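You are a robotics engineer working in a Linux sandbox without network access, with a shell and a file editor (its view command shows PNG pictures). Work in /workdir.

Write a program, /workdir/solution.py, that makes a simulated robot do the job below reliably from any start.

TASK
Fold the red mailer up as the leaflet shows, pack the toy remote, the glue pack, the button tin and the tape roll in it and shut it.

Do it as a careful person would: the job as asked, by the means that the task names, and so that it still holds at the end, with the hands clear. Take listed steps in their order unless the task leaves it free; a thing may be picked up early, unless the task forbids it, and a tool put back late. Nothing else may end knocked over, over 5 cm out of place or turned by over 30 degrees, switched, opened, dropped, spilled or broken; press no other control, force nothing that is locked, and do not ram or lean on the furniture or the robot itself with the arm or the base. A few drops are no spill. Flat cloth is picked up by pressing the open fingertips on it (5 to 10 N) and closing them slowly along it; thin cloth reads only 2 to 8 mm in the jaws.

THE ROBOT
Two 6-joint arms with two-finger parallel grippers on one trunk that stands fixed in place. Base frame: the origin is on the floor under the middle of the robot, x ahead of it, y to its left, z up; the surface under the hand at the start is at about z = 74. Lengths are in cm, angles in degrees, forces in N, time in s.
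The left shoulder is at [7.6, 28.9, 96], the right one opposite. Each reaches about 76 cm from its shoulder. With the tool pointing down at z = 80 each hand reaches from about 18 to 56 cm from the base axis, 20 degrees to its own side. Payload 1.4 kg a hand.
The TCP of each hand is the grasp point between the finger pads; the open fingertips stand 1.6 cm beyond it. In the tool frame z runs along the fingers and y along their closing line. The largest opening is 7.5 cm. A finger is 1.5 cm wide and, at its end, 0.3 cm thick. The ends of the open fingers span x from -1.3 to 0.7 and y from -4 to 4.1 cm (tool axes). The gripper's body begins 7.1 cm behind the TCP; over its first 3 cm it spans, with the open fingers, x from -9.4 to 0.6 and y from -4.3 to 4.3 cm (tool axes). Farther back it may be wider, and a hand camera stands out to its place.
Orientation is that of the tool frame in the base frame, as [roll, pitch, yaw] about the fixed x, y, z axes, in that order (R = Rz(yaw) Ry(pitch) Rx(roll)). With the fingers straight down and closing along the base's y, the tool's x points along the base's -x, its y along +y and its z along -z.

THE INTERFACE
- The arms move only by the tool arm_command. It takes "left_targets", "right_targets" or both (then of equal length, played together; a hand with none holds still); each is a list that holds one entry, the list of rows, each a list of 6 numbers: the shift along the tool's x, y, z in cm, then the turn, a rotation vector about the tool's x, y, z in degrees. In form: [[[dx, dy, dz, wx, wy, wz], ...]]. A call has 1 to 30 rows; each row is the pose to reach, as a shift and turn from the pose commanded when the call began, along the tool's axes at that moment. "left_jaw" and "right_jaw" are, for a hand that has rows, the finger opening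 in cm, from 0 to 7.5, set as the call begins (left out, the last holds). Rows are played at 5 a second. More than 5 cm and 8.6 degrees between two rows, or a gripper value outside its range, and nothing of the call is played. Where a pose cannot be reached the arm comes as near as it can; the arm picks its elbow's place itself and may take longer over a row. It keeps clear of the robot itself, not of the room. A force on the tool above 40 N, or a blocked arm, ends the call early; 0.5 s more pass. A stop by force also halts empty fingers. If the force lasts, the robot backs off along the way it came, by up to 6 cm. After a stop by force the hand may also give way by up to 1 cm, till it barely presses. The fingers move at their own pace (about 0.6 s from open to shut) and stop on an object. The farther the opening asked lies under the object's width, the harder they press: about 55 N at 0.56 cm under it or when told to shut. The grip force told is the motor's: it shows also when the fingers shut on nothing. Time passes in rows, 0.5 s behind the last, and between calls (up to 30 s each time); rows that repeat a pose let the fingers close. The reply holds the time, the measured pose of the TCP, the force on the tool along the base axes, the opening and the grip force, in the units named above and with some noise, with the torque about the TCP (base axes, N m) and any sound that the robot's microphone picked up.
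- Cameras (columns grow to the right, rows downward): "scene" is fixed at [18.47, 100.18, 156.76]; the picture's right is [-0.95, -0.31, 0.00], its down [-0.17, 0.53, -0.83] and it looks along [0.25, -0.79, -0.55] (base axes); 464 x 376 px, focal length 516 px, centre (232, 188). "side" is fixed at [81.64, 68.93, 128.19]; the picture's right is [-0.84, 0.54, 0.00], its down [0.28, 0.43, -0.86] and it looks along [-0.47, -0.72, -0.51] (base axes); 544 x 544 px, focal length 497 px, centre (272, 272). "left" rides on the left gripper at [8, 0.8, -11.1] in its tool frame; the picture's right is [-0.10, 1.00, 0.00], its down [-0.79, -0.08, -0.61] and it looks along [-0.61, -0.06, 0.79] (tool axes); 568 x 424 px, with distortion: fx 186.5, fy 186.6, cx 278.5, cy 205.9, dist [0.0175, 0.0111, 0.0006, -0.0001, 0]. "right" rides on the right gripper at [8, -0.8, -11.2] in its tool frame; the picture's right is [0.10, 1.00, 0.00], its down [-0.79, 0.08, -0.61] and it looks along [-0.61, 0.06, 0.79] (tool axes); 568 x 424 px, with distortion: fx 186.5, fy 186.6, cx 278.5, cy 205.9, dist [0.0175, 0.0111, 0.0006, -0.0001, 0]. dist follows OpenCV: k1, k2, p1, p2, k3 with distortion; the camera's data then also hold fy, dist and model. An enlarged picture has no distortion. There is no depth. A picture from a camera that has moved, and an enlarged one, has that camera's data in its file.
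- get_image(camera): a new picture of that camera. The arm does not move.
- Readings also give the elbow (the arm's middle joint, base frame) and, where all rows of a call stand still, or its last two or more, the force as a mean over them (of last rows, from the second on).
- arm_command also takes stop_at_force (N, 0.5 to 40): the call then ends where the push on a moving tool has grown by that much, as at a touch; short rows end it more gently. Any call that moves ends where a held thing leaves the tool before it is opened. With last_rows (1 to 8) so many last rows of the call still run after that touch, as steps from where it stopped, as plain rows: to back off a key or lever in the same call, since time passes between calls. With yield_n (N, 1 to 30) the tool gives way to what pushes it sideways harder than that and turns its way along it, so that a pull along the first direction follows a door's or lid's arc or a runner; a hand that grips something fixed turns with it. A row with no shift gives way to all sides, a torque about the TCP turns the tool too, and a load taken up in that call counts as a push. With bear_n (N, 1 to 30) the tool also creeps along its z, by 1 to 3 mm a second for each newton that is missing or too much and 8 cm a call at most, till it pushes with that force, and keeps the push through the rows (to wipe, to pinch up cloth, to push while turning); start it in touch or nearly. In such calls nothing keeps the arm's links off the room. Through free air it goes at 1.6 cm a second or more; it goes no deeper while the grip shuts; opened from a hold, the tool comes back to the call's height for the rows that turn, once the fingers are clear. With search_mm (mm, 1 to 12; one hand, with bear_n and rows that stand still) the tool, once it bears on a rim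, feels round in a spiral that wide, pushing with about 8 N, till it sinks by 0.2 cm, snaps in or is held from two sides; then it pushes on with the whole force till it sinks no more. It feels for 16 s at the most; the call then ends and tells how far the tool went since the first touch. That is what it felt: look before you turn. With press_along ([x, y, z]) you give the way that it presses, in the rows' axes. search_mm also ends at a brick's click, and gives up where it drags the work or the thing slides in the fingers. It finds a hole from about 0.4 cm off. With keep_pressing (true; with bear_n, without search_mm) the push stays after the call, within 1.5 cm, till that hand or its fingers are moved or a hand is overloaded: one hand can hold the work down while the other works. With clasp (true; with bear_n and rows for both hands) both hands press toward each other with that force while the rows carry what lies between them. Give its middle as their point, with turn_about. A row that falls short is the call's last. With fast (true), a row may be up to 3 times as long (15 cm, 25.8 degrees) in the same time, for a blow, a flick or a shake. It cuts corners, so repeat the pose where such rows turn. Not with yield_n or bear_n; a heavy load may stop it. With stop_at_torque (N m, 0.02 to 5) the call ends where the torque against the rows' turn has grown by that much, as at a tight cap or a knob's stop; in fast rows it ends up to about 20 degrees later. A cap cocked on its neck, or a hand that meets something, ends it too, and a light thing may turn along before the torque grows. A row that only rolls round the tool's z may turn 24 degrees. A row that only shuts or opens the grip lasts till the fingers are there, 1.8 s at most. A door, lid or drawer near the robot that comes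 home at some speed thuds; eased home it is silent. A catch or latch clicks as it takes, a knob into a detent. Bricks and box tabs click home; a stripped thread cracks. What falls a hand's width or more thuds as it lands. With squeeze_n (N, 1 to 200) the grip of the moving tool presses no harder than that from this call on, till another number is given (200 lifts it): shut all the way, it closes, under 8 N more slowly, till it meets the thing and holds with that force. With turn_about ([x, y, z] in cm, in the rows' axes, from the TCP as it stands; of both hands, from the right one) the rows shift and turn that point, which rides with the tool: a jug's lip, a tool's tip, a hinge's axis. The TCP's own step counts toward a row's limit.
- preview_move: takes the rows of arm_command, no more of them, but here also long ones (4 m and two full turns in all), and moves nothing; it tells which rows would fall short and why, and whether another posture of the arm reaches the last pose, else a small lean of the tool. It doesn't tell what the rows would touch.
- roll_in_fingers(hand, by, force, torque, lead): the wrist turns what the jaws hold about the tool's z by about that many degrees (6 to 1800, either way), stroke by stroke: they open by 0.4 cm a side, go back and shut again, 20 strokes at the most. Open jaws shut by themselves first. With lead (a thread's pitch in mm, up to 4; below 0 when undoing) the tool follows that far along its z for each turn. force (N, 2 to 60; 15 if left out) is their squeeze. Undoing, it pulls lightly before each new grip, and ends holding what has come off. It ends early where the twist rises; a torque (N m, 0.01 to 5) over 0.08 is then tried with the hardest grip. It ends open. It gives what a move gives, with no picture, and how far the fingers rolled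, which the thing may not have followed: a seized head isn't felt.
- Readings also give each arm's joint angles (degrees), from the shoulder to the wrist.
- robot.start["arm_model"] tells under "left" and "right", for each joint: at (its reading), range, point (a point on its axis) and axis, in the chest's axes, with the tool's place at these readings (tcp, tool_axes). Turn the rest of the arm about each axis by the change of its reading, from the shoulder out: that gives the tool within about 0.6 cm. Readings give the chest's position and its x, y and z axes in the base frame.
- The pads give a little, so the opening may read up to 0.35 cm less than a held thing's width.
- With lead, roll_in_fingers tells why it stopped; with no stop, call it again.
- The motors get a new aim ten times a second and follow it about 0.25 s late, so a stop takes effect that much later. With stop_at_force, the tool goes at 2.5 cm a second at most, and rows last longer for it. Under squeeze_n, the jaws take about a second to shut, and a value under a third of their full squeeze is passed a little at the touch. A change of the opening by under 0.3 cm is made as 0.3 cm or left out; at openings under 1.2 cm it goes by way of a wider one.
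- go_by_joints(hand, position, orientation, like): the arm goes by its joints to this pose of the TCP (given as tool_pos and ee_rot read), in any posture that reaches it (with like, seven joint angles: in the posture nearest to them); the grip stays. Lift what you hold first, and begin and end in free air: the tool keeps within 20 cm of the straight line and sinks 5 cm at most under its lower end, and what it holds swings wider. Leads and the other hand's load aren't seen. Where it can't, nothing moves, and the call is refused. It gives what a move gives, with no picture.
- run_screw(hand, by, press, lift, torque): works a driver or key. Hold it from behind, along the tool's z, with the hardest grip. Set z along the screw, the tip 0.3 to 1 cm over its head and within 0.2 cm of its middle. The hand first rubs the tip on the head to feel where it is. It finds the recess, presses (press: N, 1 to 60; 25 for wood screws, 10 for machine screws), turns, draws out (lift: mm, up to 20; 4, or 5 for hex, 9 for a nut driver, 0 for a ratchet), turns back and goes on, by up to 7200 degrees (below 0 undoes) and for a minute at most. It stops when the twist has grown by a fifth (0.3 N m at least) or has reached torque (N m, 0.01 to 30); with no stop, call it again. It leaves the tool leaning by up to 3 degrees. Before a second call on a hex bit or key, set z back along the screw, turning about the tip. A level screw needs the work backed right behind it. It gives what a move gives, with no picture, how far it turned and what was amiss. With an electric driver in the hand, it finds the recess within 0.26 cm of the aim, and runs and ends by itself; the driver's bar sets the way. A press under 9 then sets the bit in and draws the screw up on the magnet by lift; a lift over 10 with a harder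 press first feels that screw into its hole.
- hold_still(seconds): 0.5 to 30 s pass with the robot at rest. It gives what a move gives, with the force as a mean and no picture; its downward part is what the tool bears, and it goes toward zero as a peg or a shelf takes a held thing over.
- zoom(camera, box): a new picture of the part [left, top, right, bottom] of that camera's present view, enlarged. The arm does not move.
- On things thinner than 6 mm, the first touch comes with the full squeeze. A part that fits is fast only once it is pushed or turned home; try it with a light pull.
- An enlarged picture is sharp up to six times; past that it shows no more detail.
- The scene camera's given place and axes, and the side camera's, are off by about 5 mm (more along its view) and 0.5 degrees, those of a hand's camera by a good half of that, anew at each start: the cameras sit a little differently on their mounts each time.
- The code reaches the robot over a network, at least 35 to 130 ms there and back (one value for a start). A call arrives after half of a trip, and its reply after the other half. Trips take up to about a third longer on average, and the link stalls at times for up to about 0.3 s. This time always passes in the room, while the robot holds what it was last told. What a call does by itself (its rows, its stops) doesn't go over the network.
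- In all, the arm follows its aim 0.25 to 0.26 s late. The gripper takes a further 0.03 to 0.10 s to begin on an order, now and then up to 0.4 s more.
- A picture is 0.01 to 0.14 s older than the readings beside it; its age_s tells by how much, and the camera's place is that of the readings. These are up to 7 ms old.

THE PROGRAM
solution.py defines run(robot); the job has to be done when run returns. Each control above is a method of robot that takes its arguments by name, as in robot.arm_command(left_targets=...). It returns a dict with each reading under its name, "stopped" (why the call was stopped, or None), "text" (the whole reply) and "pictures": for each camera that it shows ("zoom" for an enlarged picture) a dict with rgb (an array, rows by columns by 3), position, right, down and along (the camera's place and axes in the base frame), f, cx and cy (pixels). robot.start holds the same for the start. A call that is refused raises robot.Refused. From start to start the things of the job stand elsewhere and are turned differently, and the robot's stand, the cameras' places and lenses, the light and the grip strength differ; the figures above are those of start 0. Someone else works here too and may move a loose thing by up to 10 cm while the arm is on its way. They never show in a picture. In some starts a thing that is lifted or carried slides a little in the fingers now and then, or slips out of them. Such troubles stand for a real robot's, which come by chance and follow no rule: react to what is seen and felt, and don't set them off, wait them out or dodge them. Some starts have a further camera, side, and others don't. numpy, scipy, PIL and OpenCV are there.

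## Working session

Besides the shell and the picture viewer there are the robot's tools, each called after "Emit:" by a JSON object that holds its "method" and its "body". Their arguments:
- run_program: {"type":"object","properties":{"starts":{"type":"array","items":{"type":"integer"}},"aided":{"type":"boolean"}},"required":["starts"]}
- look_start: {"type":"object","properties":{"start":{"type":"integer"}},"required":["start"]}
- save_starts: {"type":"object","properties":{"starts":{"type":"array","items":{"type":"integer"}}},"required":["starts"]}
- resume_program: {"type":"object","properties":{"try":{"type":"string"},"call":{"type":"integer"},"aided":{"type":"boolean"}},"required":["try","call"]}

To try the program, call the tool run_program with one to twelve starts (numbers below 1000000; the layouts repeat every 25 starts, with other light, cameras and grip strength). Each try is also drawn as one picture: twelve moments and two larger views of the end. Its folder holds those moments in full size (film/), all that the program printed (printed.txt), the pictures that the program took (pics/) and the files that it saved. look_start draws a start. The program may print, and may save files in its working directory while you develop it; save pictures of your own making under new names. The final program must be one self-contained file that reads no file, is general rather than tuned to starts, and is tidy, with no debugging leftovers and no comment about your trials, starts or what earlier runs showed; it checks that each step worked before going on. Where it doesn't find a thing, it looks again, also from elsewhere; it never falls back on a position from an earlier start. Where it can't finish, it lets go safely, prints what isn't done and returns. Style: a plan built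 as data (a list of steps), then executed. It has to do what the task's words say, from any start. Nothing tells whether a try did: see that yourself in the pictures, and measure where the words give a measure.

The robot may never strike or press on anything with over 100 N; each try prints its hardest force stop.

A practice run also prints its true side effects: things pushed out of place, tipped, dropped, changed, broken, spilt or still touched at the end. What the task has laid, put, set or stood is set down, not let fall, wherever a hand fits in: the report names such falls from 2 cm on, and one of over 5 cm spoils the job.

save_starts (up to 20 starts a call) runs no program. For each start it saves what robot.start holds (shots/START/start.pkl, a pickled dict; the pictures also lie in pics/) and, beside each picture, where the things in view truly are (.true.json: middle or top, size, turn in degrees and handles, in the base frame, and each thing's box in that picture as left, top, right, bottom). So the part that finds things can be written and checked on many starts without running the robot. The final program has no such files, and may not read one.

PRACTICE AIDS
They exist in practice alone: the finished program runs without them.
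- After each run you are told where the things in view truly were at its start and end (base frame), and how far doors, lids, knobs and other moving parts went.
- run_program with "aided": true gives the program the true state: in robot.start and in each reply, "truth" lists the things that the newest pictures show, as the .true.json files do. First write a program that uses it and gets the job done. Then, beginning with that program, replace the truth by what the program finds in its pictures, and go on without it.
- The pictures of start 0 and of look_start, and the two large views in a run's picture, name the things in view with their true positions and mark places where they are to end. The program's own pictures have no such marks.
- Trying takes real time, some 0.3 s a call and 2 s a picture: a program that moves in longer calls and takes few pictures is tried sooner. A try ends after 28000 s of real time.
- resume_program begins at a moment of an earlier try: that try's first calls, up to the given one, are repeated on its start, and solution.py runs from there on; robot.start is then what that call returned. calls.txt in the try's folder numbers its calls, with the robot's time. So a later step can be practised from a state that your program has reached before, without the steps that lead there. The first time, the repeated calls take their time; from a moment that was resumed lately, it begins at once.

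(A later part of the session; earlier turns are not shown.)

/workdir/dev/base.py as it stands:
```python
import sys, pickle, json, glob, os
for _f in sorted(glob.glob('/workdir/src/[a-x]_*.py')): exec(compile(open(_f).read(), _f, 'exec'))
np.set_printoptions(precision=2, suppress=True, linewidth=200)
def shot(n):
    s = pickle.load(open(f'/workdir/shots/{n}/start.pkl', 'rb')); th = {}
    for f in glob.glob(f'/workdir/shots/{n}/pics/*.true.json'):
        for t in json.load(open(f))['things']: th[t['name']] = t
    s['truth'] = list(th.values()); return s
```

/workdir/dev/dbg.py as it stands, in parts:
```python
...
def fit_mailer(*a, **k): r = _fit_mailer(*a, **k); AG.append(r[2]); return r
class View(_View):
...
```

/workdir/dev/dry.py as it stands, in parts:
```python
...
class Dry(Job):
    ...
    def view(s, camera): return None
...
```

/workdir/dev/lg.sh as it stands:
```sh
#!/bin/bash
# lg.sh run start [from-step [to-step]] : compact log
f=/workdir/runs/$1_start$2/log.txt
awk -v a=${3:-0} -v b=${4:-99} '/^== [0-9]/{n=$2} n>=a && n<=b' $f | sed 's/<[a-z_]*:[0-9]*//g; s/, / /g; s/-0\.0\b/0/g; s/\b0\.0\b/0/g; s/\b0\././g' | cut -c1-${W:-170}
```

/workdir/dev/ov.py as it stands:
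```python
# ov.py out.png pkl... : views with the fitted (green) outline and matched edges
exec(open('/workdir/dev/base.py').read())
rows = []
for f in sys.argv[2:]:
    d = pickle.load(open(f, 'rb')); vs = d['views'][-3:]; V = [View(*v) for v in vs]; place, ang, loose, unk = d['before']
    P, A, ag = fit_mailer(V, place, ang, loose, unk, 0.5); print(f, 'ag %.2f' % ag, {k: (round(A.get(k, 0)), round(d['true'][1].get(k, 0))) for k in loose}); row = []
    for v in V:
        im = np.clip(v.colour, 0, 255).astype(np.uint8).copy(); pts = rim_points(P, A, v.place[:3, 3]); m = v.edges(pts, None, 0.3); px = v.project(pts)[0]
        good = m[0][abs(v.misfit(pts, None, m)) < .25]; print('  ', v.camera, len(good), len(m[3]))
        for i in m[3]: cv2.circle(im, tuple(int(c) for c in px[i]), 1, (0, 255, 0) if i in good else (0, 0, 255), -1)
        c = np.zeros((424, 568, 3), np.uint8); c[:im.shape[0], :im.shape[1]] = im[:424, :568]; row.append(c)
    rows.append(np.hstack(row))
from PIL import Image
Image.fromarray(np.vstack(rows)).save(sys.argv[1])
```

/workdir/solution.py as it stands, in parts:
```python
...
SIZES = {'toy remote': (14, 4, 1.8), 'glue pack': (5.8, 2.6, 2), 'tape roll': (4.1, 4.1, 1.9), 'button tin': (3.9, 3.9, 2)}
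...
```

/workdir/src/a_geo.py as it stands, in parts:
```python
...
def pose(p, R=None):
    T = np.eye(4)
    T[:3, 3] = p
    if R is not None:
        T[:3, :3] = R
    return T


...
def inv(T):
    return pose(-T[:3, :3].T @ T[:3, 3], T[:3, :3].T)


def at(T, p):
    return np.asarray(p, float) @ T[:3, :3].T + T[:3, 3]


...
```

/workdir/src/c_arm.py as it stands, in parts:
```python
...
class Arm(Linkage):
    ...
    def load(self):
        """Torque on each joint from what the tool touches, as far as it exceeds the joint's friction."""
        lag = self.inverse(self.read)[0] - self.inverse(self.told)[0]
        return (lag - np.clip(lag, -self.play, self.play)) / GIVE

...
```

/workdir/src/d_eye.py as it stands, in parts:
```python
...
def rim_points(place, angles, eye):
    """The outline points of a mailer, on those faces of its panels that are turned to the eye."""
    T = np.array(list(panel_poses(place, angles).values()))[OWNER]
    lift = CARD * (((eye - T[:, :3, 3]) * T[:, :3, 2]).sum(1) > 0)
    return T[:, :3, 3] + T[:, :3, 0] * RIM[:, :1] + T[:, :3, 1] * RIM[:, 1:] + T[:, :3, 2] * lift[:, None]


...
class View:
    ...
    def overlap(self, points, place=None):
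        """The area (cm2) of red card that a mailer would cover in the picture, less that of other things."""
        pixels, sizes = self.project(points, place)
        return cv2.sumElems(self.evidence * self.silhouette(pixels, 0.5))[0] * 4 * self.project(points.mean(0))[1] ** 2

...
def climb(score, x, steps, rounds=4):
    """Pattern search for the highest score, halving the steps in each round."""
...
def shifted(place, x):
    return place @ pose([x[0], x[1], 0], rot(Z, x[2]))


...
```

Emit:
{"method": "run_program", "body": {"starts": [12,13,14,16,17,18], "aided": true}}

```text
start 12: the program ran to its end; ended at 815 s after 648 calls; force stops 0; side effects: none; picture: runs/099_start12/film.png
truly, at the start (base frame, cm): red mailer middle [35.6, -11.4, 74.1], turned -84.0 degrees; toy remote middle [54.2, 32.2, 75.7], turned 80.0 degrees; red mailer inside top [36.0, -11.3, 74.3], turned -84.0 degrees; glue pack middle [50.4, -46.7, 75.8], turned 113.0 degrees; button tin middle [59.9, -41.1, 75.8], turned 121.0 degrees; tape roll middle [51.5, 19.5, 75.7], turned 168.0 degrees; red mailer right front ear middle [28.9, -25.0, 74.1], turned to -0.0 degrees (shut 90.0, open 0.0); red mailer right outer wall middle [37.1, -25.0, 74.1], turned to -0.0 degrees (shut 90.0, open 0.0); red mailer right wall top middle [37.4, -28.3, 74.1], turned to 0.0 degrees (shut 90.0, open 0.0); red mailer right inner wall middle [37.8, -31.4, 74.1], turned to 0.0 degrees (shut 90.0, open 0.0); red mailer front wall middle [27.4, -12.3, 74.1], turned to -0.0 degrees (shut 90.0, open 0.0); red mailer right back ear middle [45.1, -23.3, 74.1], turned to 0.0 degrees (shut 90.0, open 0.0); red mailer back wall middle [43.9, -10.5, 74.1], turned to -0.0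 degrees (shut 90.0, open 0.0); red mailer right lid wing middle [53.3, -21.4, 74.1], turned to 0.0 degrees (shut 90.0, open 0.0); red mailer lid middle [52.0, -9.6, 74.1], turned to -0.0 degrees (shut 90.0, open 0.0); red mailer left front ear middle [26.1, 0.5, 74.1], turned to -0.0 degrees (shut 90.0, open 0.0)
truly, at the end (base frame, cm): red mailer middle [41.3, -0.2, 74.1], turned -87.0 degrees; toy remote middle [43.2, 0.0, 75.2], turned -87.0 degrees; red mailer inside top [41.7, -0.2, 74.3], turned -87.0 degrees; glue pack middle [39.0, -0.6, 75.3], turned 94.0 degrees; button tin middle [38.4, -6.9, 75.3], turned 134.0 degrees; tape roll middle [38.5, 5.6, 75.2], turned -174.0 degrees; red mailer right wall top middle [41.9, -10.7, 80.0], turned to 80.4 degrees (shut 90.0, open 0.0); red mailer left wall top middle [40.7, 10.3, 80.0], turned to 80.4 degrees (shut 90.0, open 0.0); red mailer right outer wall middle [41.9, -11.1, 77.1], turned to 89.6 degrees (shut 90.0, open 0.0); red mailer left front ear middle [37.6, 10.1, 76.9], turned to 89.5 degrees (shut 90.0, open 0.0); red mailer right lid wing middle [41.6, -9.5, 78.7], turned to 102.3 degrees (shut 90.0, open 0.0); red mailer right front ear middle [38.8, -10.9, 76.9], turned to 89.5 degrees (shut 90.0, open 0.0); red mailer left outer wall middle [40.6, 10.6, 77.1], turned to 89.6 degrees (shut 90.0, open 0.0); red mailer right inner wall middle [41.8, -10.4, 77.2], turned to 98.8 degrees (shut 90.0, open 0.0); red mailer left lid wing middle [40.6, 9.0, 78.7], turned to 102.3 degrees (shut 90.0, open 0.0); red mailer left inner wall middle [40.7, 9.9, 77.2], turned to 98.8 degrees (shut 90.0, open 0.0)
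truly, parts that move: red mailer right front ear turns from 90 (shut) to 0 (open) degrees: -0 at the start, -22.7 to 154.4 on the way, 89.5 at the end; red mailer right outer wall turns from 90 (shut) to 0 (open) degrees: -0 at the start, -0 to 90.4 on the way, 89.6 at the end; red mailer right wall top turns from 90 (shut) to 0 (open) degrees: 0 at the start, 0 to 99.3 on the way, 80.4 at the end; red mailer right inner wall turns from 90 (shut) to 0 (open) degrees: 0 at the start, 0 to 111.7 on the way, 98.8 at the end; red mailer front wall turns from 90 (shut) to 0 (open) degrees: -0 at the start, -0 to 145.4 on the way, 89.6 at the end; red mailer right back ear turns from 90 (shut) to 0 (open) degrees: 0 at the start, 0 to 159.7 on the way, 89.5 at the end; red mailer back wall turns from 90 (shut) to 0 (open) degrees: -0 at the start, -0.1 to 91.3 on the way, 90.1 at the end; red mailer right lid wing turns from 90 (shut) to 0 (open) degrees: 0 at the start, -0.1 to 172 on the way, 102.3 at the end
Trying to shut the lid: the lid slipped out of the pinch.
all done t 814

start 13: the program ran to its end; ended at 805 s after 634 calls; force stops 0; side effects: none; picture: runs/099_start13/film.png
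truly, at the start (base frame, cm): red mailer middle [43.6, 0.2, 74.1], turned -120.0 degrees; toy remote middle [37.3, 42.4, 75.7], turned 99.0 degrees; red mailer inside top [43.9, 0.0, 74.3], turned -120.0 degrees; glue pack middle [53.8, -43.6, 75.8], turned 170.0 degrees; button tin middle [54.2, -32.6, 75.8], turned 178.0 degrees; tape roll middle [38.9, 29.5, 75.7], turned -173.0 degrees; red mailer right inner wall middle [33.4, -17.2, 74.1], turned to 0.0 degrees (shut 90.0, open 0.0); red mailer right wall top middle [35.0, -14.4, 74.1], turned to 0.0 degrees (shut 90.0, open 0.0); red mailer right outer wall middle [36.6, -11.6, 74.1], turned to -0.0 degrees (shut 90.0, open 0.0); red mailer right back ear middle [44.1, -15.0, 74.1], turned to 0.0 degrees (shut 90.0, open 0.0); red mailer right front ear middle [30.0, -6.8, 74.1], turned to -0.0 degrees (shut 90.0, open 0.0); red mailer front wall middle [36.4, 4.4, 74.1], turned to -0.0 degrees (shut 90.0, open 0.0); red mailer right lid wing middle [51.8, -18.3, 74.1], turned to 0.0 degrees (shut 90.0, open 0.0); red mailer left front ear middle [43.0, 15.4, 74.1], turned to -0.0 degrees (shut 90.0, open 0.0); red mailer back wall middle [50.7, -4.0, 74.1], turned to -0.0 degrees (shut 90.0, open 0.0); red mailer left outer wall middle [50.5, 12.1, 74.1], turned to -0.0 degrees (shut 90.0, open 0.0)
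truly, at the end (base frame, cm): red mailer middle [41.4, 1.2, 74.1], turned -84.0 degrees; toy remote middle [43.4, 1.6, 75.2], turned -84.0 degrees; red mailer inside top [41.8, 1.2, 74.3], turned -84.0 degrees; glue pack middle [39.6, 0.9, 75.3], turned -81.0 degrees; button tin middle [40.0, -5.3, 75.3], turned -176.0 degrees; tape roll middle [38.6, 6.9, 75.2], turned -164.0 degrees; red mailer right wall top middle [42.5, -9.3, 80.0], turned to 84.6 degrees (shut 90.0, open 0.0); red mailer left wall top middle [40.3, 11.6, 80.0], turned to 81.2 degrees (shut 90.0, open 0.0); red mailer right outer wall middle [42.5, -9.6, 77.1], turned to 89.5 degrees (shut 90.0, open 0.0); red mailer right front ear middle [39.5, -9.6, 76.9], turned to 89.5 degrees (shut 90.0, open 0.0); red mailer left outer wall middle [40.2, 12.0, 77.1], turned to 89.6 degrees (shut 90.0, open 0.0); red mailer right inner wall middle [42.5, -8.9, 77.2], turned to 94.7 degrees (shut 90.0, open 0.0); red mailer left front ear middle [37.2, 11.3, 76.9], turned to 89.5 degrees (shut 90.0, open 0.0); red mailer left inner wall middle [40.3, 11.2, 77.2], turned to 98.0 degrees (shut 90.0, open 0.0); red mailer right lid wing middle [42.4, -8.0, 77.6], turned to 102.3 degrees (shut 90.0, open 0.0); red mailer right back ear middle [45.5, -9.0, 76.9], turned to 89.5 degrees (shut 90.0, open 0.0)
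truly, parts that move: red mailer right inner wall turns from 90 (shut) to 0 (open) degrees: 0 at the start, 0 to 111.8 on the way, 94.7 at the end; red mailer right wall top turns from 90 (shut) to 0 (open) degrees: 0 at the start, 0 to 99.3 on the way, 84.6 at the end; red mailer right outer wall turns from 90 (shut) to 0 (open) degrees: -0 at the start, -0 to 90.4 on the way, 89.5 at the end; red mailer right back ear turns from 90 (shut) to 0 (open) degrees: 0 at the start, 0 to 159.8 on the way, 89.5 at the end; red mailer right front ear turns from 90 (shut) to 0 (open) degrees: -0 at the start, -21.1 to 152.8 on the way, 89.5 at the end; red mailer front wall turns from 90 (shut) to 0 (open) degrees: -0 at the start, -0 to 144.7 on the way, 89.2 at the end; red mailer right lid wing turns from 90 (shut) to 0 (open) degrees: 0 at the start, 0 to 172 on the way, 102.3 at the end; red mailer left front ear turns from 90 (shut) to 0 (open) degrees: -0 at the start, -18.9 to 152.7 on the way, 89.5 at the end
all done t 804

start 14: the program ran to its end; ended at 781 s after 634 calls; force stops 0; side effects: none; picture: runs/099_start14/film.png
truly, at the start (base frame, cm): red mailer middle [42.0, -13.8, 74.1], turned -89.0 degrees; toy remote middle [54.2, 25.2, 75.7], turned -86.0 degrees; red mailer inside top [42.4, -13.8, 74.3], turned -89.0 degrees; glue pack middle [52.9, -47.3, 75.8], turned 123.0 degrees; button tin middle [61.2, -40.1, 75.8], turned 131.0 degrees; tape roll middle [53.7, 38.2, 75.7], turned 2.0 degrees; red mailer right front ear middle [34.1, -26.8, 74.1], turned to -0.0 degrees (shut 90.0, open 0.0); red mailer front wall middle [33.8, -14.0, 74.1], turned to -0.0 degrees (shut 90.0, open 0.0); red mailer right outer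 wall middle [42.2, -27.6, 74.1], turned to -0.0 degrees (shut 90.0, open 0.0); red mailer right wall top middle [42.3, -30.8, 74.1], turned to 0.0 degrees (shut 90.0, open 0.0); red mailer right inner wall middle [42.3, -34.0, 74.1], turned to 0.0 degrees (shut 90.0, open 0.0); red mailer right back ear middle [50.4, -26.6, 74.1], turned to 0.0 degrees (shut 90.0, open 0.0); red mailer back wall middle [50.4, -13.7, 74.1], turned to -0.0 degrees (shut 90.0, open 0.0); red mailer left front ear middle [33.7, -1.1, 74.1], turned to -0.0 degrees (shut 90.0, open 0.0); red mailer left outer wall middle [41.8, -0.1, 74.1], turned to -0.0 degrees (shut 90.0, open 0.0); red mailer right lid wing middle [58.7, -25.4, 74.1], turned to 0.0 degrees (shut 90.0, open 0.0)
truly, at the end (base frame, cm): red mailer middle [39.1, 0.2, 74.1], turned -89.0 degrees; red mailer inside top [39.5, 0.2, 74.3], turned -89.0 degrees; glue pack middle [36.6, 0.3, 75.3], turned 92.0 degrees; button tin middle [37.2, -6.0, 75.3], turned 138.0 degrees; tape roll middle [36.7, 6.4, 75.2], turned -5.0 degrees; red mailer right wall top middle [39.3, -10.3, 80.0], turned to 81.7 degrees (shut 90.0, open 0.0); red mailer left wall top middle [38.9, 10.7, 80.0], turned to 80.8 degrees (shut 90.0, open 0.0); red mailer right outer wall middle [39.3, -10.7, 77.1], turned to 89.6 degrees (shut 90.0, open 0.0); red mailer right front ear middle [36.2, -10.4, 76.9], turned to 89.5 degrees (shut 90.0, open 0.0); red mailer right inner wall middle [39.3, -9.9, 77.2], turned to 97.6 degrees (shut 90.0, open 0.0); red mailer left outer wall middle [38.9, 11.0, 77.1], turned to 89.6 degrees (shut 90.0, open 0.0); red mailer left front ear middle [35.9, 10.7, 76.9], turned to 89.5 degrees (shut 90.0, open 0.0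); red mailer right lid wing middle [39.3, -9.0, 77.6], turned to 102.4 degrees (shut 90.0, open 0.0); red mailer left inner wall middle [38.9, 10.3, 77.2], turned to 98.4 degrees (shut 90.0, open 0.0); red mailer right back ear middle [42.3, -10.3, 76.9], turned to 89.5 degrees (shut 90.0, open 0.0); red mailer left lid wing middle [39.0, 9.4, 77.6], turned to 102.5 degrees (shut 90.0, open 0.0)
truly, parts that move: red mailer right front ear turns from 90 (shut) to 0 (open) degrees: -0 at the start, -10.1 to 153.4 on the way, 89.5 at the end; red mailer front wall turns from 90 (shut) to 0 (open) degrees: -0 at the start, -0 to 140.3 on the way, 89.2 at the end; red mailer right outer wall turns from 90 (shut) to 0 (open) degrees: -0 at the start, -0 to 90.5 on the way, 89.6 at the end; red mailer right wall top turns from 90 (shut) to 0 (open) degrees: 0 at the start, 0 to 98.6 on the way, 81.7 at the end; red mailer right inner wall turns from 90 (shut) to 0 (open) degrees: 0 at the start, 0 to 106.7 on the way, 97.6 at the end; red mailer right back ear turns from 90 (shut) to 0 (open) degrees: 0 at the start, 0 to 161.9 on the way, 89.5 at the end; red mailer back wall turns from 90 (shut) to 0 (open) degrees: -0 at the start, -0 to 91.3 on the way, 91.3 at the end; red mailer left front ear turns from 90 (shut) to 0 (open) degrees: -0 at the start, -8.3 to 152.2 on the way, 89.5 at the end
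all done t 780

start 16: the program ran to its end; ended at 848 s after 646 calls; force stops 0; side effects: none; picture: runs/099_start16/film.png
truly, at the start (base frame, cm): red mailer middle [40.9, -9.4, 74.1], turned -97.0 degrees; toy remote middle [46.7, 30.8, 75.7], turned 129.0 degrees; red mailer inside top [41.3, -9.4, 74.3], turned -97.0 degrees; glue pack middle [35.8, -45.3, 75.8], turned 28.0 degrees; button tin middle [42.2, -54.2, 75.8], turned 36.0 degrees; tape roll middle [54.6, 20.4, 75.7], turned -143.0 degrees; red mailer right front ear middle [31.2, -21.1, 74.1], turned to -0.0 degrees (shut 90.0, open 0.0); red mailer right wall top middle [38.7, -26.2, 74.1], turned to 0.0 degrees (shut 90.0, open 0.0); red mailer right outer wall middle [39.2, -23.0, 74.1], turned to -0.0 degrees (shut 90.0, open 0.0); red mailer right inner wall middle [38.3, -29.4, 74.1], turned to 0.0 degrees (shut 90.0, open 0.0); goods board middle [49.1, 27.6, 74.4], turned 37.0 degrees; red mailer front wall middle [32.7, -8.3, 74.1], turned to -0.0 degrees (shut 90.0, open 0.0); red mailer right back ear middle [47.4, -23.2, 74.1], turned to 0.0 degrees (shut 90.0, open 0.0); red mailer back wall middle [49.2, -10.4, 74.1], turned to -0.0 degrees (shut 90.0, open 0.0); red mailer right lid wing middle [55.8, -23.2, 74.1], turned to 0.0 degrees (shut 90.0, open 0.0); goods board middle [39.3, -50.2, 74.4], turned 36.0 degrees
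truly, at the end (base frame, cm): red mailer middle [39.4, -0.3, 74.1], turned -86.0 degrees; toy remote middle [41.7, -0.1, 75.2], turned 94.0 degrees; red mailer inside top [39.8, -0.3, 74.3], turned -86.0 degrees; glue pack middle [36.9, -0.5, 75.3], turned 92.0 degrees; button tin middle [37.3, -6.6, 75.3], turned 71.0 degrees; tape roll middle [37.0, 5.7, 75.2], turned -126.0 degrees; red mailer right wall top middle [40.1, -10.8, 80.0], turned to 87.4 degrees (shut 90.0, open 0.0); red mailer left wall top middle [38.7, 10.2, 80.0], turned to 89.6 degrees (shut 90.0, open 0.0); red mailer right outer wall middle [40.1, -11.1, 77.1], turned to 89.5 degrees (shut 90.0, open 0.0); red mailer left outer wall middle [38.7, 10.5, 77.1], turned to 89.5 degrees (shut 90.0, open 0.0); red mailer right front ear middle [37.0, -11.0, 76.9], turned to 89.5 degrees (shut 90.0, open 0.0); red mailer left front ear middle [35.7, 10.0, 76.9], turned to 89.5 degrees (shut 90.0, open 0.0); red mailer right inner wall middle [40.0, -10.4, 77.1], turned to 91.9 degrees (shut 90.0, open 0.0); red mailer left inner wall middle [38.8, 9.8, 77.1], turned to 89.7 degrees (shut 90.0, open 0.0); red mailer right lid wing middle [40.0, -9.5, 77.6], turned to 102.4 degrees (shut 90.0, open 0.0); red mailer left back ear middle [41.7, 10.4, 76.9], turned to 89.5 degrees (shut 90.0, open 0.0)
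truly, parts that move: red mailer right front ear turns from 90 (shut) to 0 (open) degrees: -0 at the start, -21.6 to 153.8 on the way, 89.5 at the end; red mailer right wall top turns from 90 (shut) to 0 (open) degrees: 0 at the start, 0 to 99.2 on the way, 87.4 at the end; red mailer right outer wall turns from 90 (shut) to 0 (open) degrees: -0 at the start, -0 to 90.4 on the way, 89.5 at the end; red mailer right inner wall turns from 90 (shut) to 0 (open) degrees: 0 at the start, 0 to 111.9 on the way, 91.9 at the end; red mailer front wall turns from 90 (shut) to 0 (open) degrees: -0 at the start, -0 to 144.9 on the way, 89.2 at the end; red mailer right back ear turns from 90 (shut) to 0 (open) degrees: 0 at the start, 0 to 158.3 on the way, 89.5 at the end; red mailer back wall turns from 90 (shut) to 0 (open) degrees: -0 at the start, -0 to 91.3 on the way, 91.3 at the end; red mailer right lid wing turns from 90 (shut) to 0 (open) degrees: 0 at the start, -0.2 to 172 on the way, 102.4 at the end
all done t 847

start 17: the program ran to its end; ended at 800 s after 650 calls; force stops 1, the hardest at 43 N; side effects: none; picture: runs/099_start17/film.png
truly, at the start (base frame, cm): red mailer middle [44.5, -1.0, 74.1], turned -57.0 degrees; toy remote middle [57.8, 38.7, 75.7], turned -108.0 degrees; red mailer inside top [44.8, -0.8, 74.3], turned -57.0 degrees; glue pack middle [46.7, -29.0, 75.8], turned -21.0 degrees; button tin middle [44.3, -39.7, 75.8], turned -13.0 degrees; tape roll middle [62.3, 50.9, 75.7], turned -20.0 degrees; red mailer front wall middle [37.5, -5.5, 74.1], turned to -0.0 degrees (shut 90.0, open 0.0); red mailer left front ear middle [30.6, 5.3, 74.1], turned to -0.0 degrees (shut 90.0, open 0.0); red mailer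 right front ear middle [44.7, -16.2, 74.1], turned to -0.0 degrees (shut 90.0, open 0.0); red mailer left outer wall middle [36.9, 10.5, 74.1], turned to -0.0 degrees (shut 90.0, open 0.0); red mailer left wall top middle [35.1, 13.2, 74.1], turned to 0.0 degrees (shut 90.0, open 0.0); red mailer right outer wall middle [52.0, -12.5, 74.1], turned to -0.0 degrees (shut 90.0, open 0.0); red mailer left inner wall middle [33.4, 15.9, 74.1], turned to 0.0 degrees (shut 90.0, open 0.0); red mailer right wall top middle [53.8, -15.2, 74.1], turned to 0.0 degrees (shut 90.0, open 0.0); red mailer back wall middle [51.4, 3.6, 74.1], turned to -0.0 degrees (shut 90.0, open 0.0); red mailer left back ear middle [44.2, 14.3, 74.1], turned to 0.0 degrees (shut 90.0, open 0.0)
truly, at the end (base frame, cm): red mailer middle [40.7, 3.3, 74.1], turned -85.0 degrees; toy remote middle [42.9, 3.9, 75.2], turned -86.0 degrees; red mailer inside top [41.1, 3.4, 74.3], turned -85.0 degrees; glue pack middle [38.7, 2.7, 75.3], turned -80.0 degrees; button tin middle [39.2, -3.4, 75.3], turned 8.0 degrees; tape roll middle [37.9, 9.4, 75.2], turned -31.0 degrees; red mailer right wall top middle [41.7, -7.2, 80.0], turned to 86.1 degrees (shut 90.0, open 0.0); red mailer left wall top middle [39.7, 13.8, 80.0], turned to 80.8 degrees (shut 90.0, open 0.0); red mailer right outer wall middle [41.7, -7.5, 77.1], turned to 89.5 degrees (shut 90.0, open 0.0); red mailer right inner wall middle [41.7, -6.8, 77.1], turned to 93.2 degrees (shut 90.0, open 0.0); red mailer left outer wall middle [39.7, 14.1, 77.1], turned to 89.6 degrees (shut 90.0, open 0.0); red mailer right back ear middle [44.7, -6.9, 76.9], turned to 89.5 degrees (shut 90.0, open 0.0); red mailer right front ear middle [38.7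, -7.4, 76.9], turned to 89.5 degrees (shut 90.0, open 0.0); red mailer right lid wing middle [41.7, -5.9, 77.6], turned to 102.4 degrees (shut 90.0, open 0.0); red mailer left front ear middle [36.7, 13.5, 76.9], turned to 89.5 degrees (shut 90.0, open 0.0); red mailer left inner wall middle [39.8, 13.4, 77.2], turned to 98.4 degrees (shut 90.0, open 0.0)
truly, parts that move: red mailer front wall turns from 90 (shut) to 0 (open) degrees: -0 at the start, -0 to 145.7 on the way, 89.2 at the end; red mailer left front ear turns from 90 (shut) to 0 (open) degrees: -0 at the start, -21.5 to 153.4 on the way, 89.5 at the end; red mailer right front ear turns from 90 (shut) to 0 (open) degrees: -0 at the start, -23.4 to 154.3 on the way, 89.5 at the end; red mailer left outer wall turns from 90 (shut) to 0 (open) degrees: -0 at the start, -0 to 90.4 on the way, 89.6 at the end; red mailer left wall top turns from 90 (shut) to 0 (open) degrees: 0 at the start, 0 to 99 on the way, 80.8 at the end; red mailer right outer wall turns from 90 (shut) to 0 (open) degrees: -0 at the start, -0 to 90.4 on the way, 89.5 at the end; red mailer left inner wall turns from 90 (shut) to 0 (open) degrees: 0 at the start, 0 to 106.1 on the way, 98.4 at the end; red mailer right wall top turns from 90 (shut) to 0 (open) degrees: 0 at the start, 0 to 99.2 on the way, 86.1 at the end
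all done t 799

start 18: the program ran to its end; ended at 782 s after 635 calls; force stops 0; side effects: none; picture: runs/099_start18/film.png
truly, at the start (base frame, cm): red mailer middle [42.4, 7.6, 74.1], turned -86.0 degrees; toy remote middle [58.9, 36.1, 75.7], turned -8.0 degrees; red mailer inside top [42.8, 7.6, 74.3], turned -86.0 degrees; glue pack middle [47.7, -29.9, 75.8], turned -28.0 degrees; button tin middle [44.0, -40.3, 75.8], turned -20.0 degrees; tape roll middle [46.1, 38.4, 75.7], turned 80.0 degrees; red mailer right front ear middle [35.1, -5.8, 74.1], turned to -0.0 degrees (shut 90.0, open 0.0); red mailer right outer wall middle [43.3, -6.1, 74.1], turned to -0.0 degrees (shut 90.0, open 0.0); red mailer right wall top middle [43.5, -9.3, 74.1], turned to 0.0 degrees (shut 90.0, open 0.0); red mailer right inner wall middle [43.7, -12.5, 74.1], turned to 0.0 degrees (shut 90.0, open 0.0); red mailer front wall middle [34.1, 7.1, 74.1], turned to -0.0 degrees (shut 90.0, open 0.0); red mailer right back ear middle [51.4, -4.7, 74.1], turned to 0.0 degrees (shut 90.0, open 0.0); red mailer back wall middle [50.7, 8.2, 74.1], turned to -0.0 degrees (shut 90.0, open 0.0); red mailer left front ear middle [33.4, 19.9, 74.1], turned to -0.0 degrees (shut 90.0, open 0.0); red mailer right lid wing middle [59.6, -3.1, 74.1], turned to 0.0 degrees (shut 90.0, open 0.0); red mailer left inner wall middle [41.0, 27.7, 74.1], turned to 0.0 degrees (shut 90.0, open 0.0)
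truly, at the end (base frame, cm): red mailer middle [41.0, 1.8, 74.1], turned -90.0 degrees; toy remote middle [43.1, 3.2, 75.2], turned -91.0 degrees; red mailer inside top [41.4, 1.8, 74.3], turned -90.0 degrees; glue pack middle [38.5, 1.9, 75.3], turned -91.0 degrees; button tin middle [38.6, -4.4, 75.3], turned -8.0 degrees; tape roll middle [38.8, 8.2, 75.2], turned 69.0 degrees; red mailer right wall top middle [41.0, -8.7, 80.0], turned to 88.4 degrees (shut 90.0, open 0.0); red mailer left wall top middle [41.0, 12.3, 80.0], turned to 81.1 degrees (shut 90.0, open 0.0); red mailer right front ear middle [37.9, -8.7, 76.9], turned to 89.5 degrees (shut 90.0, open 0.0); red mailer right outer wall middle [41.0, -9.1, 77.1], turned to 89.5 degrees (shut 90.0, open 0.0); red mailer left outer wall middle [41.1, 12.6, 77.1], turned to 89.6 degrees (shut 90.0, open 0.0); red mailer left front ear middle [38.0, 12.3, 76.9], turned to 89.5 degrees (shut 90.0, open 0.0); red mailer right inner wall middle [41.0, -8.4, 77.1], turned to 90.9 degrees (shut 90.0, open 0.0); red mailer left inner wall middle [41.0, 11.9, 77.2], turned to 98.1 degrees (shut 90.0, open 0.0); red mailer right lid wing middle [41.1, -7.5, 77.6], turned to 102.2 degrees (shut 90.0, open 0.0); red mailer left lid wing middle [41.1, 11.0, 77.6], turned to 102.3 degrees (shut 90.0, open 0.0)
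truly, parts that move: red mailer right front ear turns from 90 (shut) to 0 (open) degrees: -0 at the start, -19.1 to 152.5 on the way, 89.5 at the end; red mailer right outer wall turns from 90 (shut) to 0 (open) degrees: -0 at the start, -0 to 90.4 on the way, 89.5 at the end; red mailer right wall top turns from 90 (shut) to 0 (open) degrees: 0 at the start, 0 to 99.2 on the way, 88.4 at the end; red mailer right inner wall turns from 90 (shut) to 0 (open) degrees: 0 at the start, 0 to 111.4 on the way, 90.9 at the end; red mailer front wall turns from 90 (shut) to 0 (open) degrees: -0 at the start, -0 to 143.8 on the way, 89.1 at the end; red mailer right back ear turns from 90 (shut) to 0 (open) degrees: 0 at the start, 0 to 161.8 on the way, 89.5 at the end; red mailer back wall turns from 90 (shut) to 0 (open) degrees: -0 at the start, -0 to 91.3 on the way, 91.3 at the end; red mailer left front ear turns from 90 (shut) to 0 (open) degrees: -0 at the start, -16.7 to 153.2 on the way, 89.5 at the end
all done t 781
```

```bash
cd /workdir; W=150 dev/lg.sh 099 12 27 27 | sed 's/[LR][TIW]=[0-9]* //g' | grep -v "let_go:1[0-9]"; for s in 13 14 16 17 18; do echo ---$s;  W=150 dev/lg.sh 099 $s 27 27 | grep "cage_tuck\|swing_lid\|shut_lid:8\|<.*locate"| sed 's/[LR][TIW]=[0-9]* //g'; done; dev/lg.sh 099 17 | grep -B3 -A3 "!!" | grep -v click | grep -B2 -A3 "stop\|force" | cut -c1-220
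```

```text
== 27 shut the lid call 605 t 754
  [607 cage_tuck:13] lid=-10 tuck=68 d(-.1 -.1 -0) |r e[-.1 -.2 .3] w4.01
  [609 cage_tuck:14] lid=20 tuck=98 d(-.1 -.1 -0) |r e[0 -.1 -.1] w4.01 F[.7 .7 -3.1]
  [611 cage_tuck:16] lid=21 tuck=116 d(-.1 -.1 -0) |r e[0 .2 .1] w3.90 F[-1.0 2.7 -9.9]
  [613 cage_tuck:17] lid=22 tuck=116 d(-.1 -.1 -0) |r e[0 .1 0] w3.90 F[-.9 2.1 -9.3]
   moved toy remote [40.5 -.2 75.2] -> [42.8 -.1 75.2] -87.0 0
   moved glue pack [36.3 -1.0 75.3] -> [38.5 -.7 75.3] 94.0 0
   moved button tin [36.0 -7.3 75.3] -> [37.8 -7.0 75.3] 133.0 0
   moved tape roll [35.6 5.2 75.2] -> [38.0 5.5 75.2] -174.0 0
  [615 swing_lid:7] lid=81 tuck=98 d(-.2 2.3 -1) |r e[-.4 0 .1] w0.86 F[-.1 1.4 -4.8]
FAILED 615 Failed('the lid slipped out of the pinch') 
== recover call 616
  !! call 617 let_go:8 stopped in row 1 (right hand): the held thing left the tool; the commanded pose is now the measured one
  [618 let_go:8]  |l e[-.1 0 0] w2.95
  [619 let_go:9]  |l e[0 0 0] w7.46
  [621 let_go:8] lid=81 tuck=97 d(-.3 2.8 -1) |r e[.1 -.3 -.3] w0.00
  [623 let_go:9] lid=81 tuck=97 d(-.3 2.9 -1) |r e[.3 -.1 -.2] w2.50
  <629 tell_apart {'lid': (90 81) 'tuck': (91 97)}
  <632 locate look_at_lid:2 t=790> (40.7 -1.1 -87) ag .84 lid=81 tuck=97 d(-.2 0 -0) | err lid+11 tuck-6
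== recovered call 632
== 27 shut the lid call 633 t 792
  [635 shut_lid:7] lid=81 tuck=97 d(-.2 0 -0) |r e[-.2 -.2 -.2] w5.00
  [637 shut_lid:8] lid=82 tuck=97 d(-.2 0 -0) |r e[-.2 -.2 1.3] w4.99 F[-2.1 1.8 -17.6]
  [640 shut_lid:10] lid=82 tuck=96 d(-.2 0 -0) |r e[0 0 -.1] w5.00
  <644 tell_apart {'lid': (90 82) 'tuck': (91 96)}
  <647 locate look_at_lid:2 t=814> (40.7 -1.1 -87) ag .84 lid=82 tuck=96 d(-.2 0 -0) | err lid+10 tuck-6
== end call 647
---13
  [611 cage_tuck:13] lid=-9 tuck=68 d(0 -.2 0) |r e[-.4 -.3 .3] w4.00
  [613 cage_tuck:14] lid=20 tuck=94 d(0 -.2 0) |r e[-.1 .1 .2] w4.03 F[.5 .8 -4.4]
  [615 cage_tuck:16] lid=21 tuck=116 d(0 -.2 0) |r e[0 .2 .1] w3.83 F[-1.2 2.8 -10.1]
  [617 cage_tuck:17] lid=21 tuck=116 d(0 -.2 0) |r e[0 .1 .1] w3.81 F[-1.0 2.3 -9.9]
  [619 swing_lid:7] lid=74 tuck=116 d(0 -.2 0) |r e[0 -.6 -.6] w3.48 F[.1 1.1 -3.2]
  [621 swing_lid:10] lid=90 tuck=90 d(.1 0 0) |r e[.6 -.9 -.8] w4.25 F[.4 0 -2.8]
  [623 shut_lid:8] lid=91 tuck=88 d(.1 .1 0) |r e[.3 -.7 -.2] w5.04 F[-.7 .1 -12.3]
  <633 locate look_at_lid:2 t=804> (40.3 .4 -85) ag .94 lid=91 tuck=88 d(-.1 -.1 -0) | err tuck+3
---14
  [611 cage_tuck:13] lid=-10 tuck=68 d(-.1 -.1 1) |r e[.2 0 .9] w4.00
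  [613 cage_tuck:14] lid=18 tuck=103 d(-.1 -.1 1) |r e[.3 .3 -.2] w4.02 F[-.5 .8 -5.1]
  [615 cage_tuck:16] lid=30 tuck=116 d(-.1 -.1 1) |r e[.3 -.4 -.4] w4.04 F[-.9 2.5 -8.4]
  [617 cage_tuck:17] lid=28 tuck=116 d(-.1 .1 1) |r e[.3 -.3 -.4] w3.75 F[-.8 2.0 -8.0]
  [619 swing_lid:7] lid=69 tuck=116 d(-.1 .1 1) |r e[-.1 -.2 0] w3.66 F[-.8 1.6 -5.4]
  [621 swing_lid:10] lid=86 tuck=93 d(0 0 1) |r e[.1 -.2 -.4] w4.24 F[.7 -.2 -3.5]
  [623 shut_lid:8] lid=91 tuck=88 d(0 .1 1) |r e[-.1 .1 -.1] w5.04 F[-.2 -1.0 -10.9]
  <633 locate look_at_lid:2 t=780> (39.4 .5 -89) ag .93 lid=91 tuck=88 d(0 -.1 0) | err tuck+3
---16
  [623 cage_tuck:13] lid=-9 tuck=68 d(-.1 -.1 -1) |r e[-.2 0 .6] w4.00
  [625 cage_tuck:14] lid=17 tuck=100 d(-.1 -.1 -1) |r e[0 .1 -.2] w4.00 F[.8 .5 -2.5]
  [627 cage_tuck:16] lid=20 tuck=116 d(-.1 -.1 -1) |r e[.1 .3 .1] w3.83 F[-.7 2.2 -8.4]
  [629 cage_tuck:17] lid=20 tuck=116 d(-.1 -.1 -1) |r e[0 .3 .1] w3.80 F[-.7 1.7 -8.4]
  [631 swing_lid:7] lid=71 tuck=116 d(-.1 -.1 -1) |r e[-.2 -.4 -.3] w3.62 F[.5 0 -2.6]
  [633 swing_lid:10] lid=86 tuck=94 d(.1 -.1 0) |r e[.2 -.3 -.4] w4.12 F[.6 -.2 -3.6]
  [635 shut_lid:8] lid=91 tuck=88 d(.2 0 0) |r e[-.1 -.2 -.3] w5.02 F[0 -.8 -11.0]
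  <645 locate look_at_lid:2 t=847> (39.3 -1.0 -87) ag .94 lid=91 tuck=88 d(0 -.1 0) | err tuck+3
---17
  [627 cage_tuck:13] lid=-11 tuck=68 d(0 -.3 -0) |r e[-.3 -.1 .5] w4.00
  [629 cage_tuck:14] lid=18 tuck=98 d(0 -.3 -0) |r e[0 .1 0] w4.03 F[.2 .7 -4.2]
  [631 cage_tuck:16] lid=25 tuck=116 d(0 -.3 -0) |r e[.2 -.3 -.3] w4.00 F[-.3 2.4 -6.4]
  [633 cage_tuck:17] lid=25 tuck=116 d(0 -.3 -0) |r e[.2 -.3 -.3] w4.00 F[-.1 2.0 -6.1]
  [635 swing_lid:7] lid=69 tuck=116 d(0 -.3 -0) |r e[-.1 -.4 -.1] w3.91 F[-.8 1.9 -4.9]
  [637 swing_lid:10] lid=79 tuck=99 d(.3 -.4 -0) |r e[.2 -.3 .4] w4.43 F[-.8 .6 -7.0]
  [639 shut_lid:8] lid=80 tuck=98 d(.3 -.3 -0) |r e[-.2 -.2 1.2] w5.02 F[-1.8 1.1 -15.8]
  <649 locate look_at_lid:2 t=799> (39.6 3.4 -85) ag .62 lid=91 tuck=88 d(.1 -.5 -0) | err tuck+3
---18
  [612 cage_tuck:13] lid=-10 tuck=68 d(.2 -.1 -0) |r e[-.2 0 .8] w4.01
  [614 cage_tuck:14] lid=20 tuck=99 d(.2 -.1 -0) |r e[.1 .1 0] w4.03 F[.1 .9 -4.5]
  [616 cage_tuck:16] lid=21 tuck=116 d(.2 -.1 -0) |r e[.1 .1 .2] w3.89 F[-1.2 2.5 -10.1]
  [618 cage_tuck:17] lid=21 tuck=116 d(.2 -.1 -0) |r e[.1 .1 .1] w3.89 F[-.9 1.9 -8.8]
  [620 swing_lid:7] lid=80 tuck=98 d(.2 1.0 1) |r e[-.1 -.6 -.5] w2.42 F[.3 .4 -2.7]
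  [622 swing_lid:10] lid=91 tuck=89 d(.2 1.1 1) |r e[.7 -.5 -.9] w4.27 F[.5 -.5 -2.1]
  [624 shut_lid:8] lid=91 tuck=88 d(.2 1.2 1) |r e[.4 -.3 -.2] w4.97 F[-1.1 -.5 -12.5]
  <634 locate look_at_lid:2 t=781> (40.2 3.2 -90) ag .94 lid=91 tuck=88 d(.1 -.1 0) | err tuck+3
  [637 swing_lid:10] lid=79 tuck=99 LW=102 RT=86 RI=93 RW=102 d(.3 -.4 -0) |r e[.2 -.3 .4] w4.43 F[-.8 .6 -7.0]
  [639 shut_lid:8] lid=80 tuck=98 LW=102 RT=86 RI=93 RW=102 d(.3 -.3 -0) |r e[-.2 -.2 1.2] w5.02 F[-1.8 1.1 -15.8]
  !! call 640 wait:1 stopped (right hand): the force on the tool passed its limit at 43 N (the readings are from after the stop); the commanded pose is now the measured o
  [642 shut_lid:10] lid=91 tuck=88 LW=102 RT=86 RI=93 RW=102 d(.6 -.7 -0) |r e[-1.9 2.6 2.3] w5.02
  <646 tell_apart {'lid': (90 91) 'tuck': (91 88)}
  <649 locate look_at_lid:2 t=799> (39.6 3.4 -85) ag .62 lid=91 tuck=88 LW=102 RT=86 RI=93 RW=102 d(.1 -.5 -0) | err tuck+3
```

```bash
cd /workdir && cat > /tmp/t3.py <<'E'
exec(open('/workdir/dev/base.py').read())
for f in ['099_start12/v632','099_start12/v647','099_start13/v633','099_start14/v633','099_start16/v645','099_start17/v649','099_start18/v634','098_start13/v629','098_start13/v651']:
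    d = pickle.load(open('/workdir/runs/%s.pkl' % f, 'rb')); views = [View(*v) for v in d['views']][-3:]
    place, angles = d['before'][:2]; out = []
    for lid in (91, 86, 81, 74):
        a = {**angles, 'lid': lid, 'tuck': 179 - lid}
        points = [rim_points(np.eye(4), a, at(inv(place), view.place[:3, 3])) for view in views]
        x, s = climb(lambda x: sum(view.overlap(at(shifted(place, x), rim)) for view, rim in zip(views, points)), np.zeros(3), [0.8, 0.8, 2], 3)
        P, A, ag = fit_mailer(views, shifted(place, x), a, ['lid', 'tuck'])
        out.append('%d: %.0f ag %.2f lid %.0f' % (lid, s, ag, A['lid']))
    print(f, 'true %.0f' % d['true'][1]['lid'], *out, sep=' | ')
E
python3 /tmp/t3.py; python3 dev/ov.py /tmp/o.png runs/099_start12/v647.pkl; grep -h "spot.*pack:10" runs/099_start*/log.txt | awk '{print $7,$8,$9,$10,$11,$12,$13,$14}' | head -0; for s in 12 13 14 16 17 18; do python3 - <<E
import pickle,glob,numpy as np
exec(open('/workdir/dev/base.py').read())
d=pickle.load(open(sorted(glob.glob('/workdir/runs/099_start$s/state_22*'))[0],'rb'))
M=d['trueM']@pose([0,0,0])
print($s,[(n.split()[1][:4], at(inv(M),d['things'][n]['centre'])[:2].round(1).tolist(), d['packed'][n][:2,3].round(1).tolist()) for n in SIZES])
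E
done
```

```text
099_start12/v632 | true 81 | 91: 706 ag 0.97 lid 81 | 86: 707 ag 0.97 lid 81 | 81: 707 ag 0.97 lid 81 | 74: 680 ag 0.97 lid 81
099_start12/v647 | true 82 | 91: 707 ag 0.96 lid 81 | 86: 707 ag 0.97 lid 81 | 81: 712 ag 0.96 lid 81 | 74: 683 ag 0.96 lid 81
099_start13/v633 | true 91 | 91: 591 ag 0.95 lid 92 | 86: 586 ag 0.94 lid 86 | 81: 573 ag 0.94 lid 86 | 74: 552 ag 0.92 lid 84
099_start14/v633 | true 91 | 91: 636 ag 0.94 lid 87 | 86: 633 ag 0.93 lid 85 | 81: 617 ag 0.92 lid 85 | 74: 591 ag 0.92 lid 85
099_start16/v645 | true 91 | 91: 648 ag 0.94 lid 92 | 86: 643 ag 0.93 lid 85 | 81: 627 ag 0.93 lid 85 | 74: 602 ag 0.93 lid 85
099_start17/v649 | true 91 | 91: 521 ag 0.60 lid 92 | 86: 518 ag 0.59 lid 84 | 81: 507 ag 0.59 lid 83 | 74: 490 ag 0.57 lid 78
099_start18/v634 | true 91 | 91: 610 ag 0.94 lid 92 | 86: 605 ag 0.93 lid 85 | 81: 590 ag 0.93 lid 85 | 74: 566 ag 0.93 lid 85
098_start13/v629 | true 83 | 91: 567 ag 0.93 lid 92 | 86: 565 ag 0.96 lid 84 | 81: 554 ag 0.97 lid 84 | 74: 535 ag 0.97 lid 83
098_start13/v651 | true 92 | 91: 570 ag 0.95 lid 92 | 86: 566 ag 0.95 lid 86 | 81: 554 ag 0.95 lid 86 | 74: 535 ag 0.94 lid 85
runs/099_start12/v647.pkl ag 0.84 {'lid': (92, 82), 'tuck': (91, 96)}
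   scene 123 164
   left 234 265
   right 235 260
12 [('remo', [-0.2, 2.2], [-0.1, 2.6]), ('pack', [0.2, -2.0], [-0.0, -1.9]), ('roll', [-6.0, -2.3], [-5.9, -2.1]), ('tin', [6.5, -2.7], [5.4, -2.5])]
13 [('remo', [-0.2, 2.1], [0.0, 2.4]), ('pack', [0.2, -1.7], [-0.3, -1.7]), ('roll', [-5.9, -2.2], [-5.8, -2.1]), ('tin', [6.3, -1.9], [5.5, -1.6])]
14 [('remo', [-0.2, 2.4], [-0.1, 2.7]), ('pack', [-0.1, -2.4], [-0.3, -2.4]), ('roll', [-6.2, -2.2], [-6.1, -2.2]), ('tin', [6.1, -1.9], [5.5, -1.6])]
16 [('remo', [-0.1, 2.3], [0.1, 2.6]), ('pack', [0.1, -2.4], [-0.2, -2.4]), ('roll', [-6.0, -2.0], [-5.9, -2.0]), ('tin', [6.2, -2.4], [5.4, -2.2])]
17 [('remo', [-0.4, 2.3], [-0.3, 2.6]), ('pack', [0.3, -1.9], [0.2, -2.0]), ('roll', [-6.2, -2.2], [-6.1, -2.3]), ('tin', [6.6, -2.0], [5.9, -2.0])]
18 [('remo', [-1.4, 2.2], [-1.1, 2.3]), ('pack', [-0.0, -2.3], [-0.1, -2.5]), ('roll', [-6.3, -2.1], [-6.0, -2.1]), ('tin', [6.2, -2.1], [5.6, -1.9])]
```

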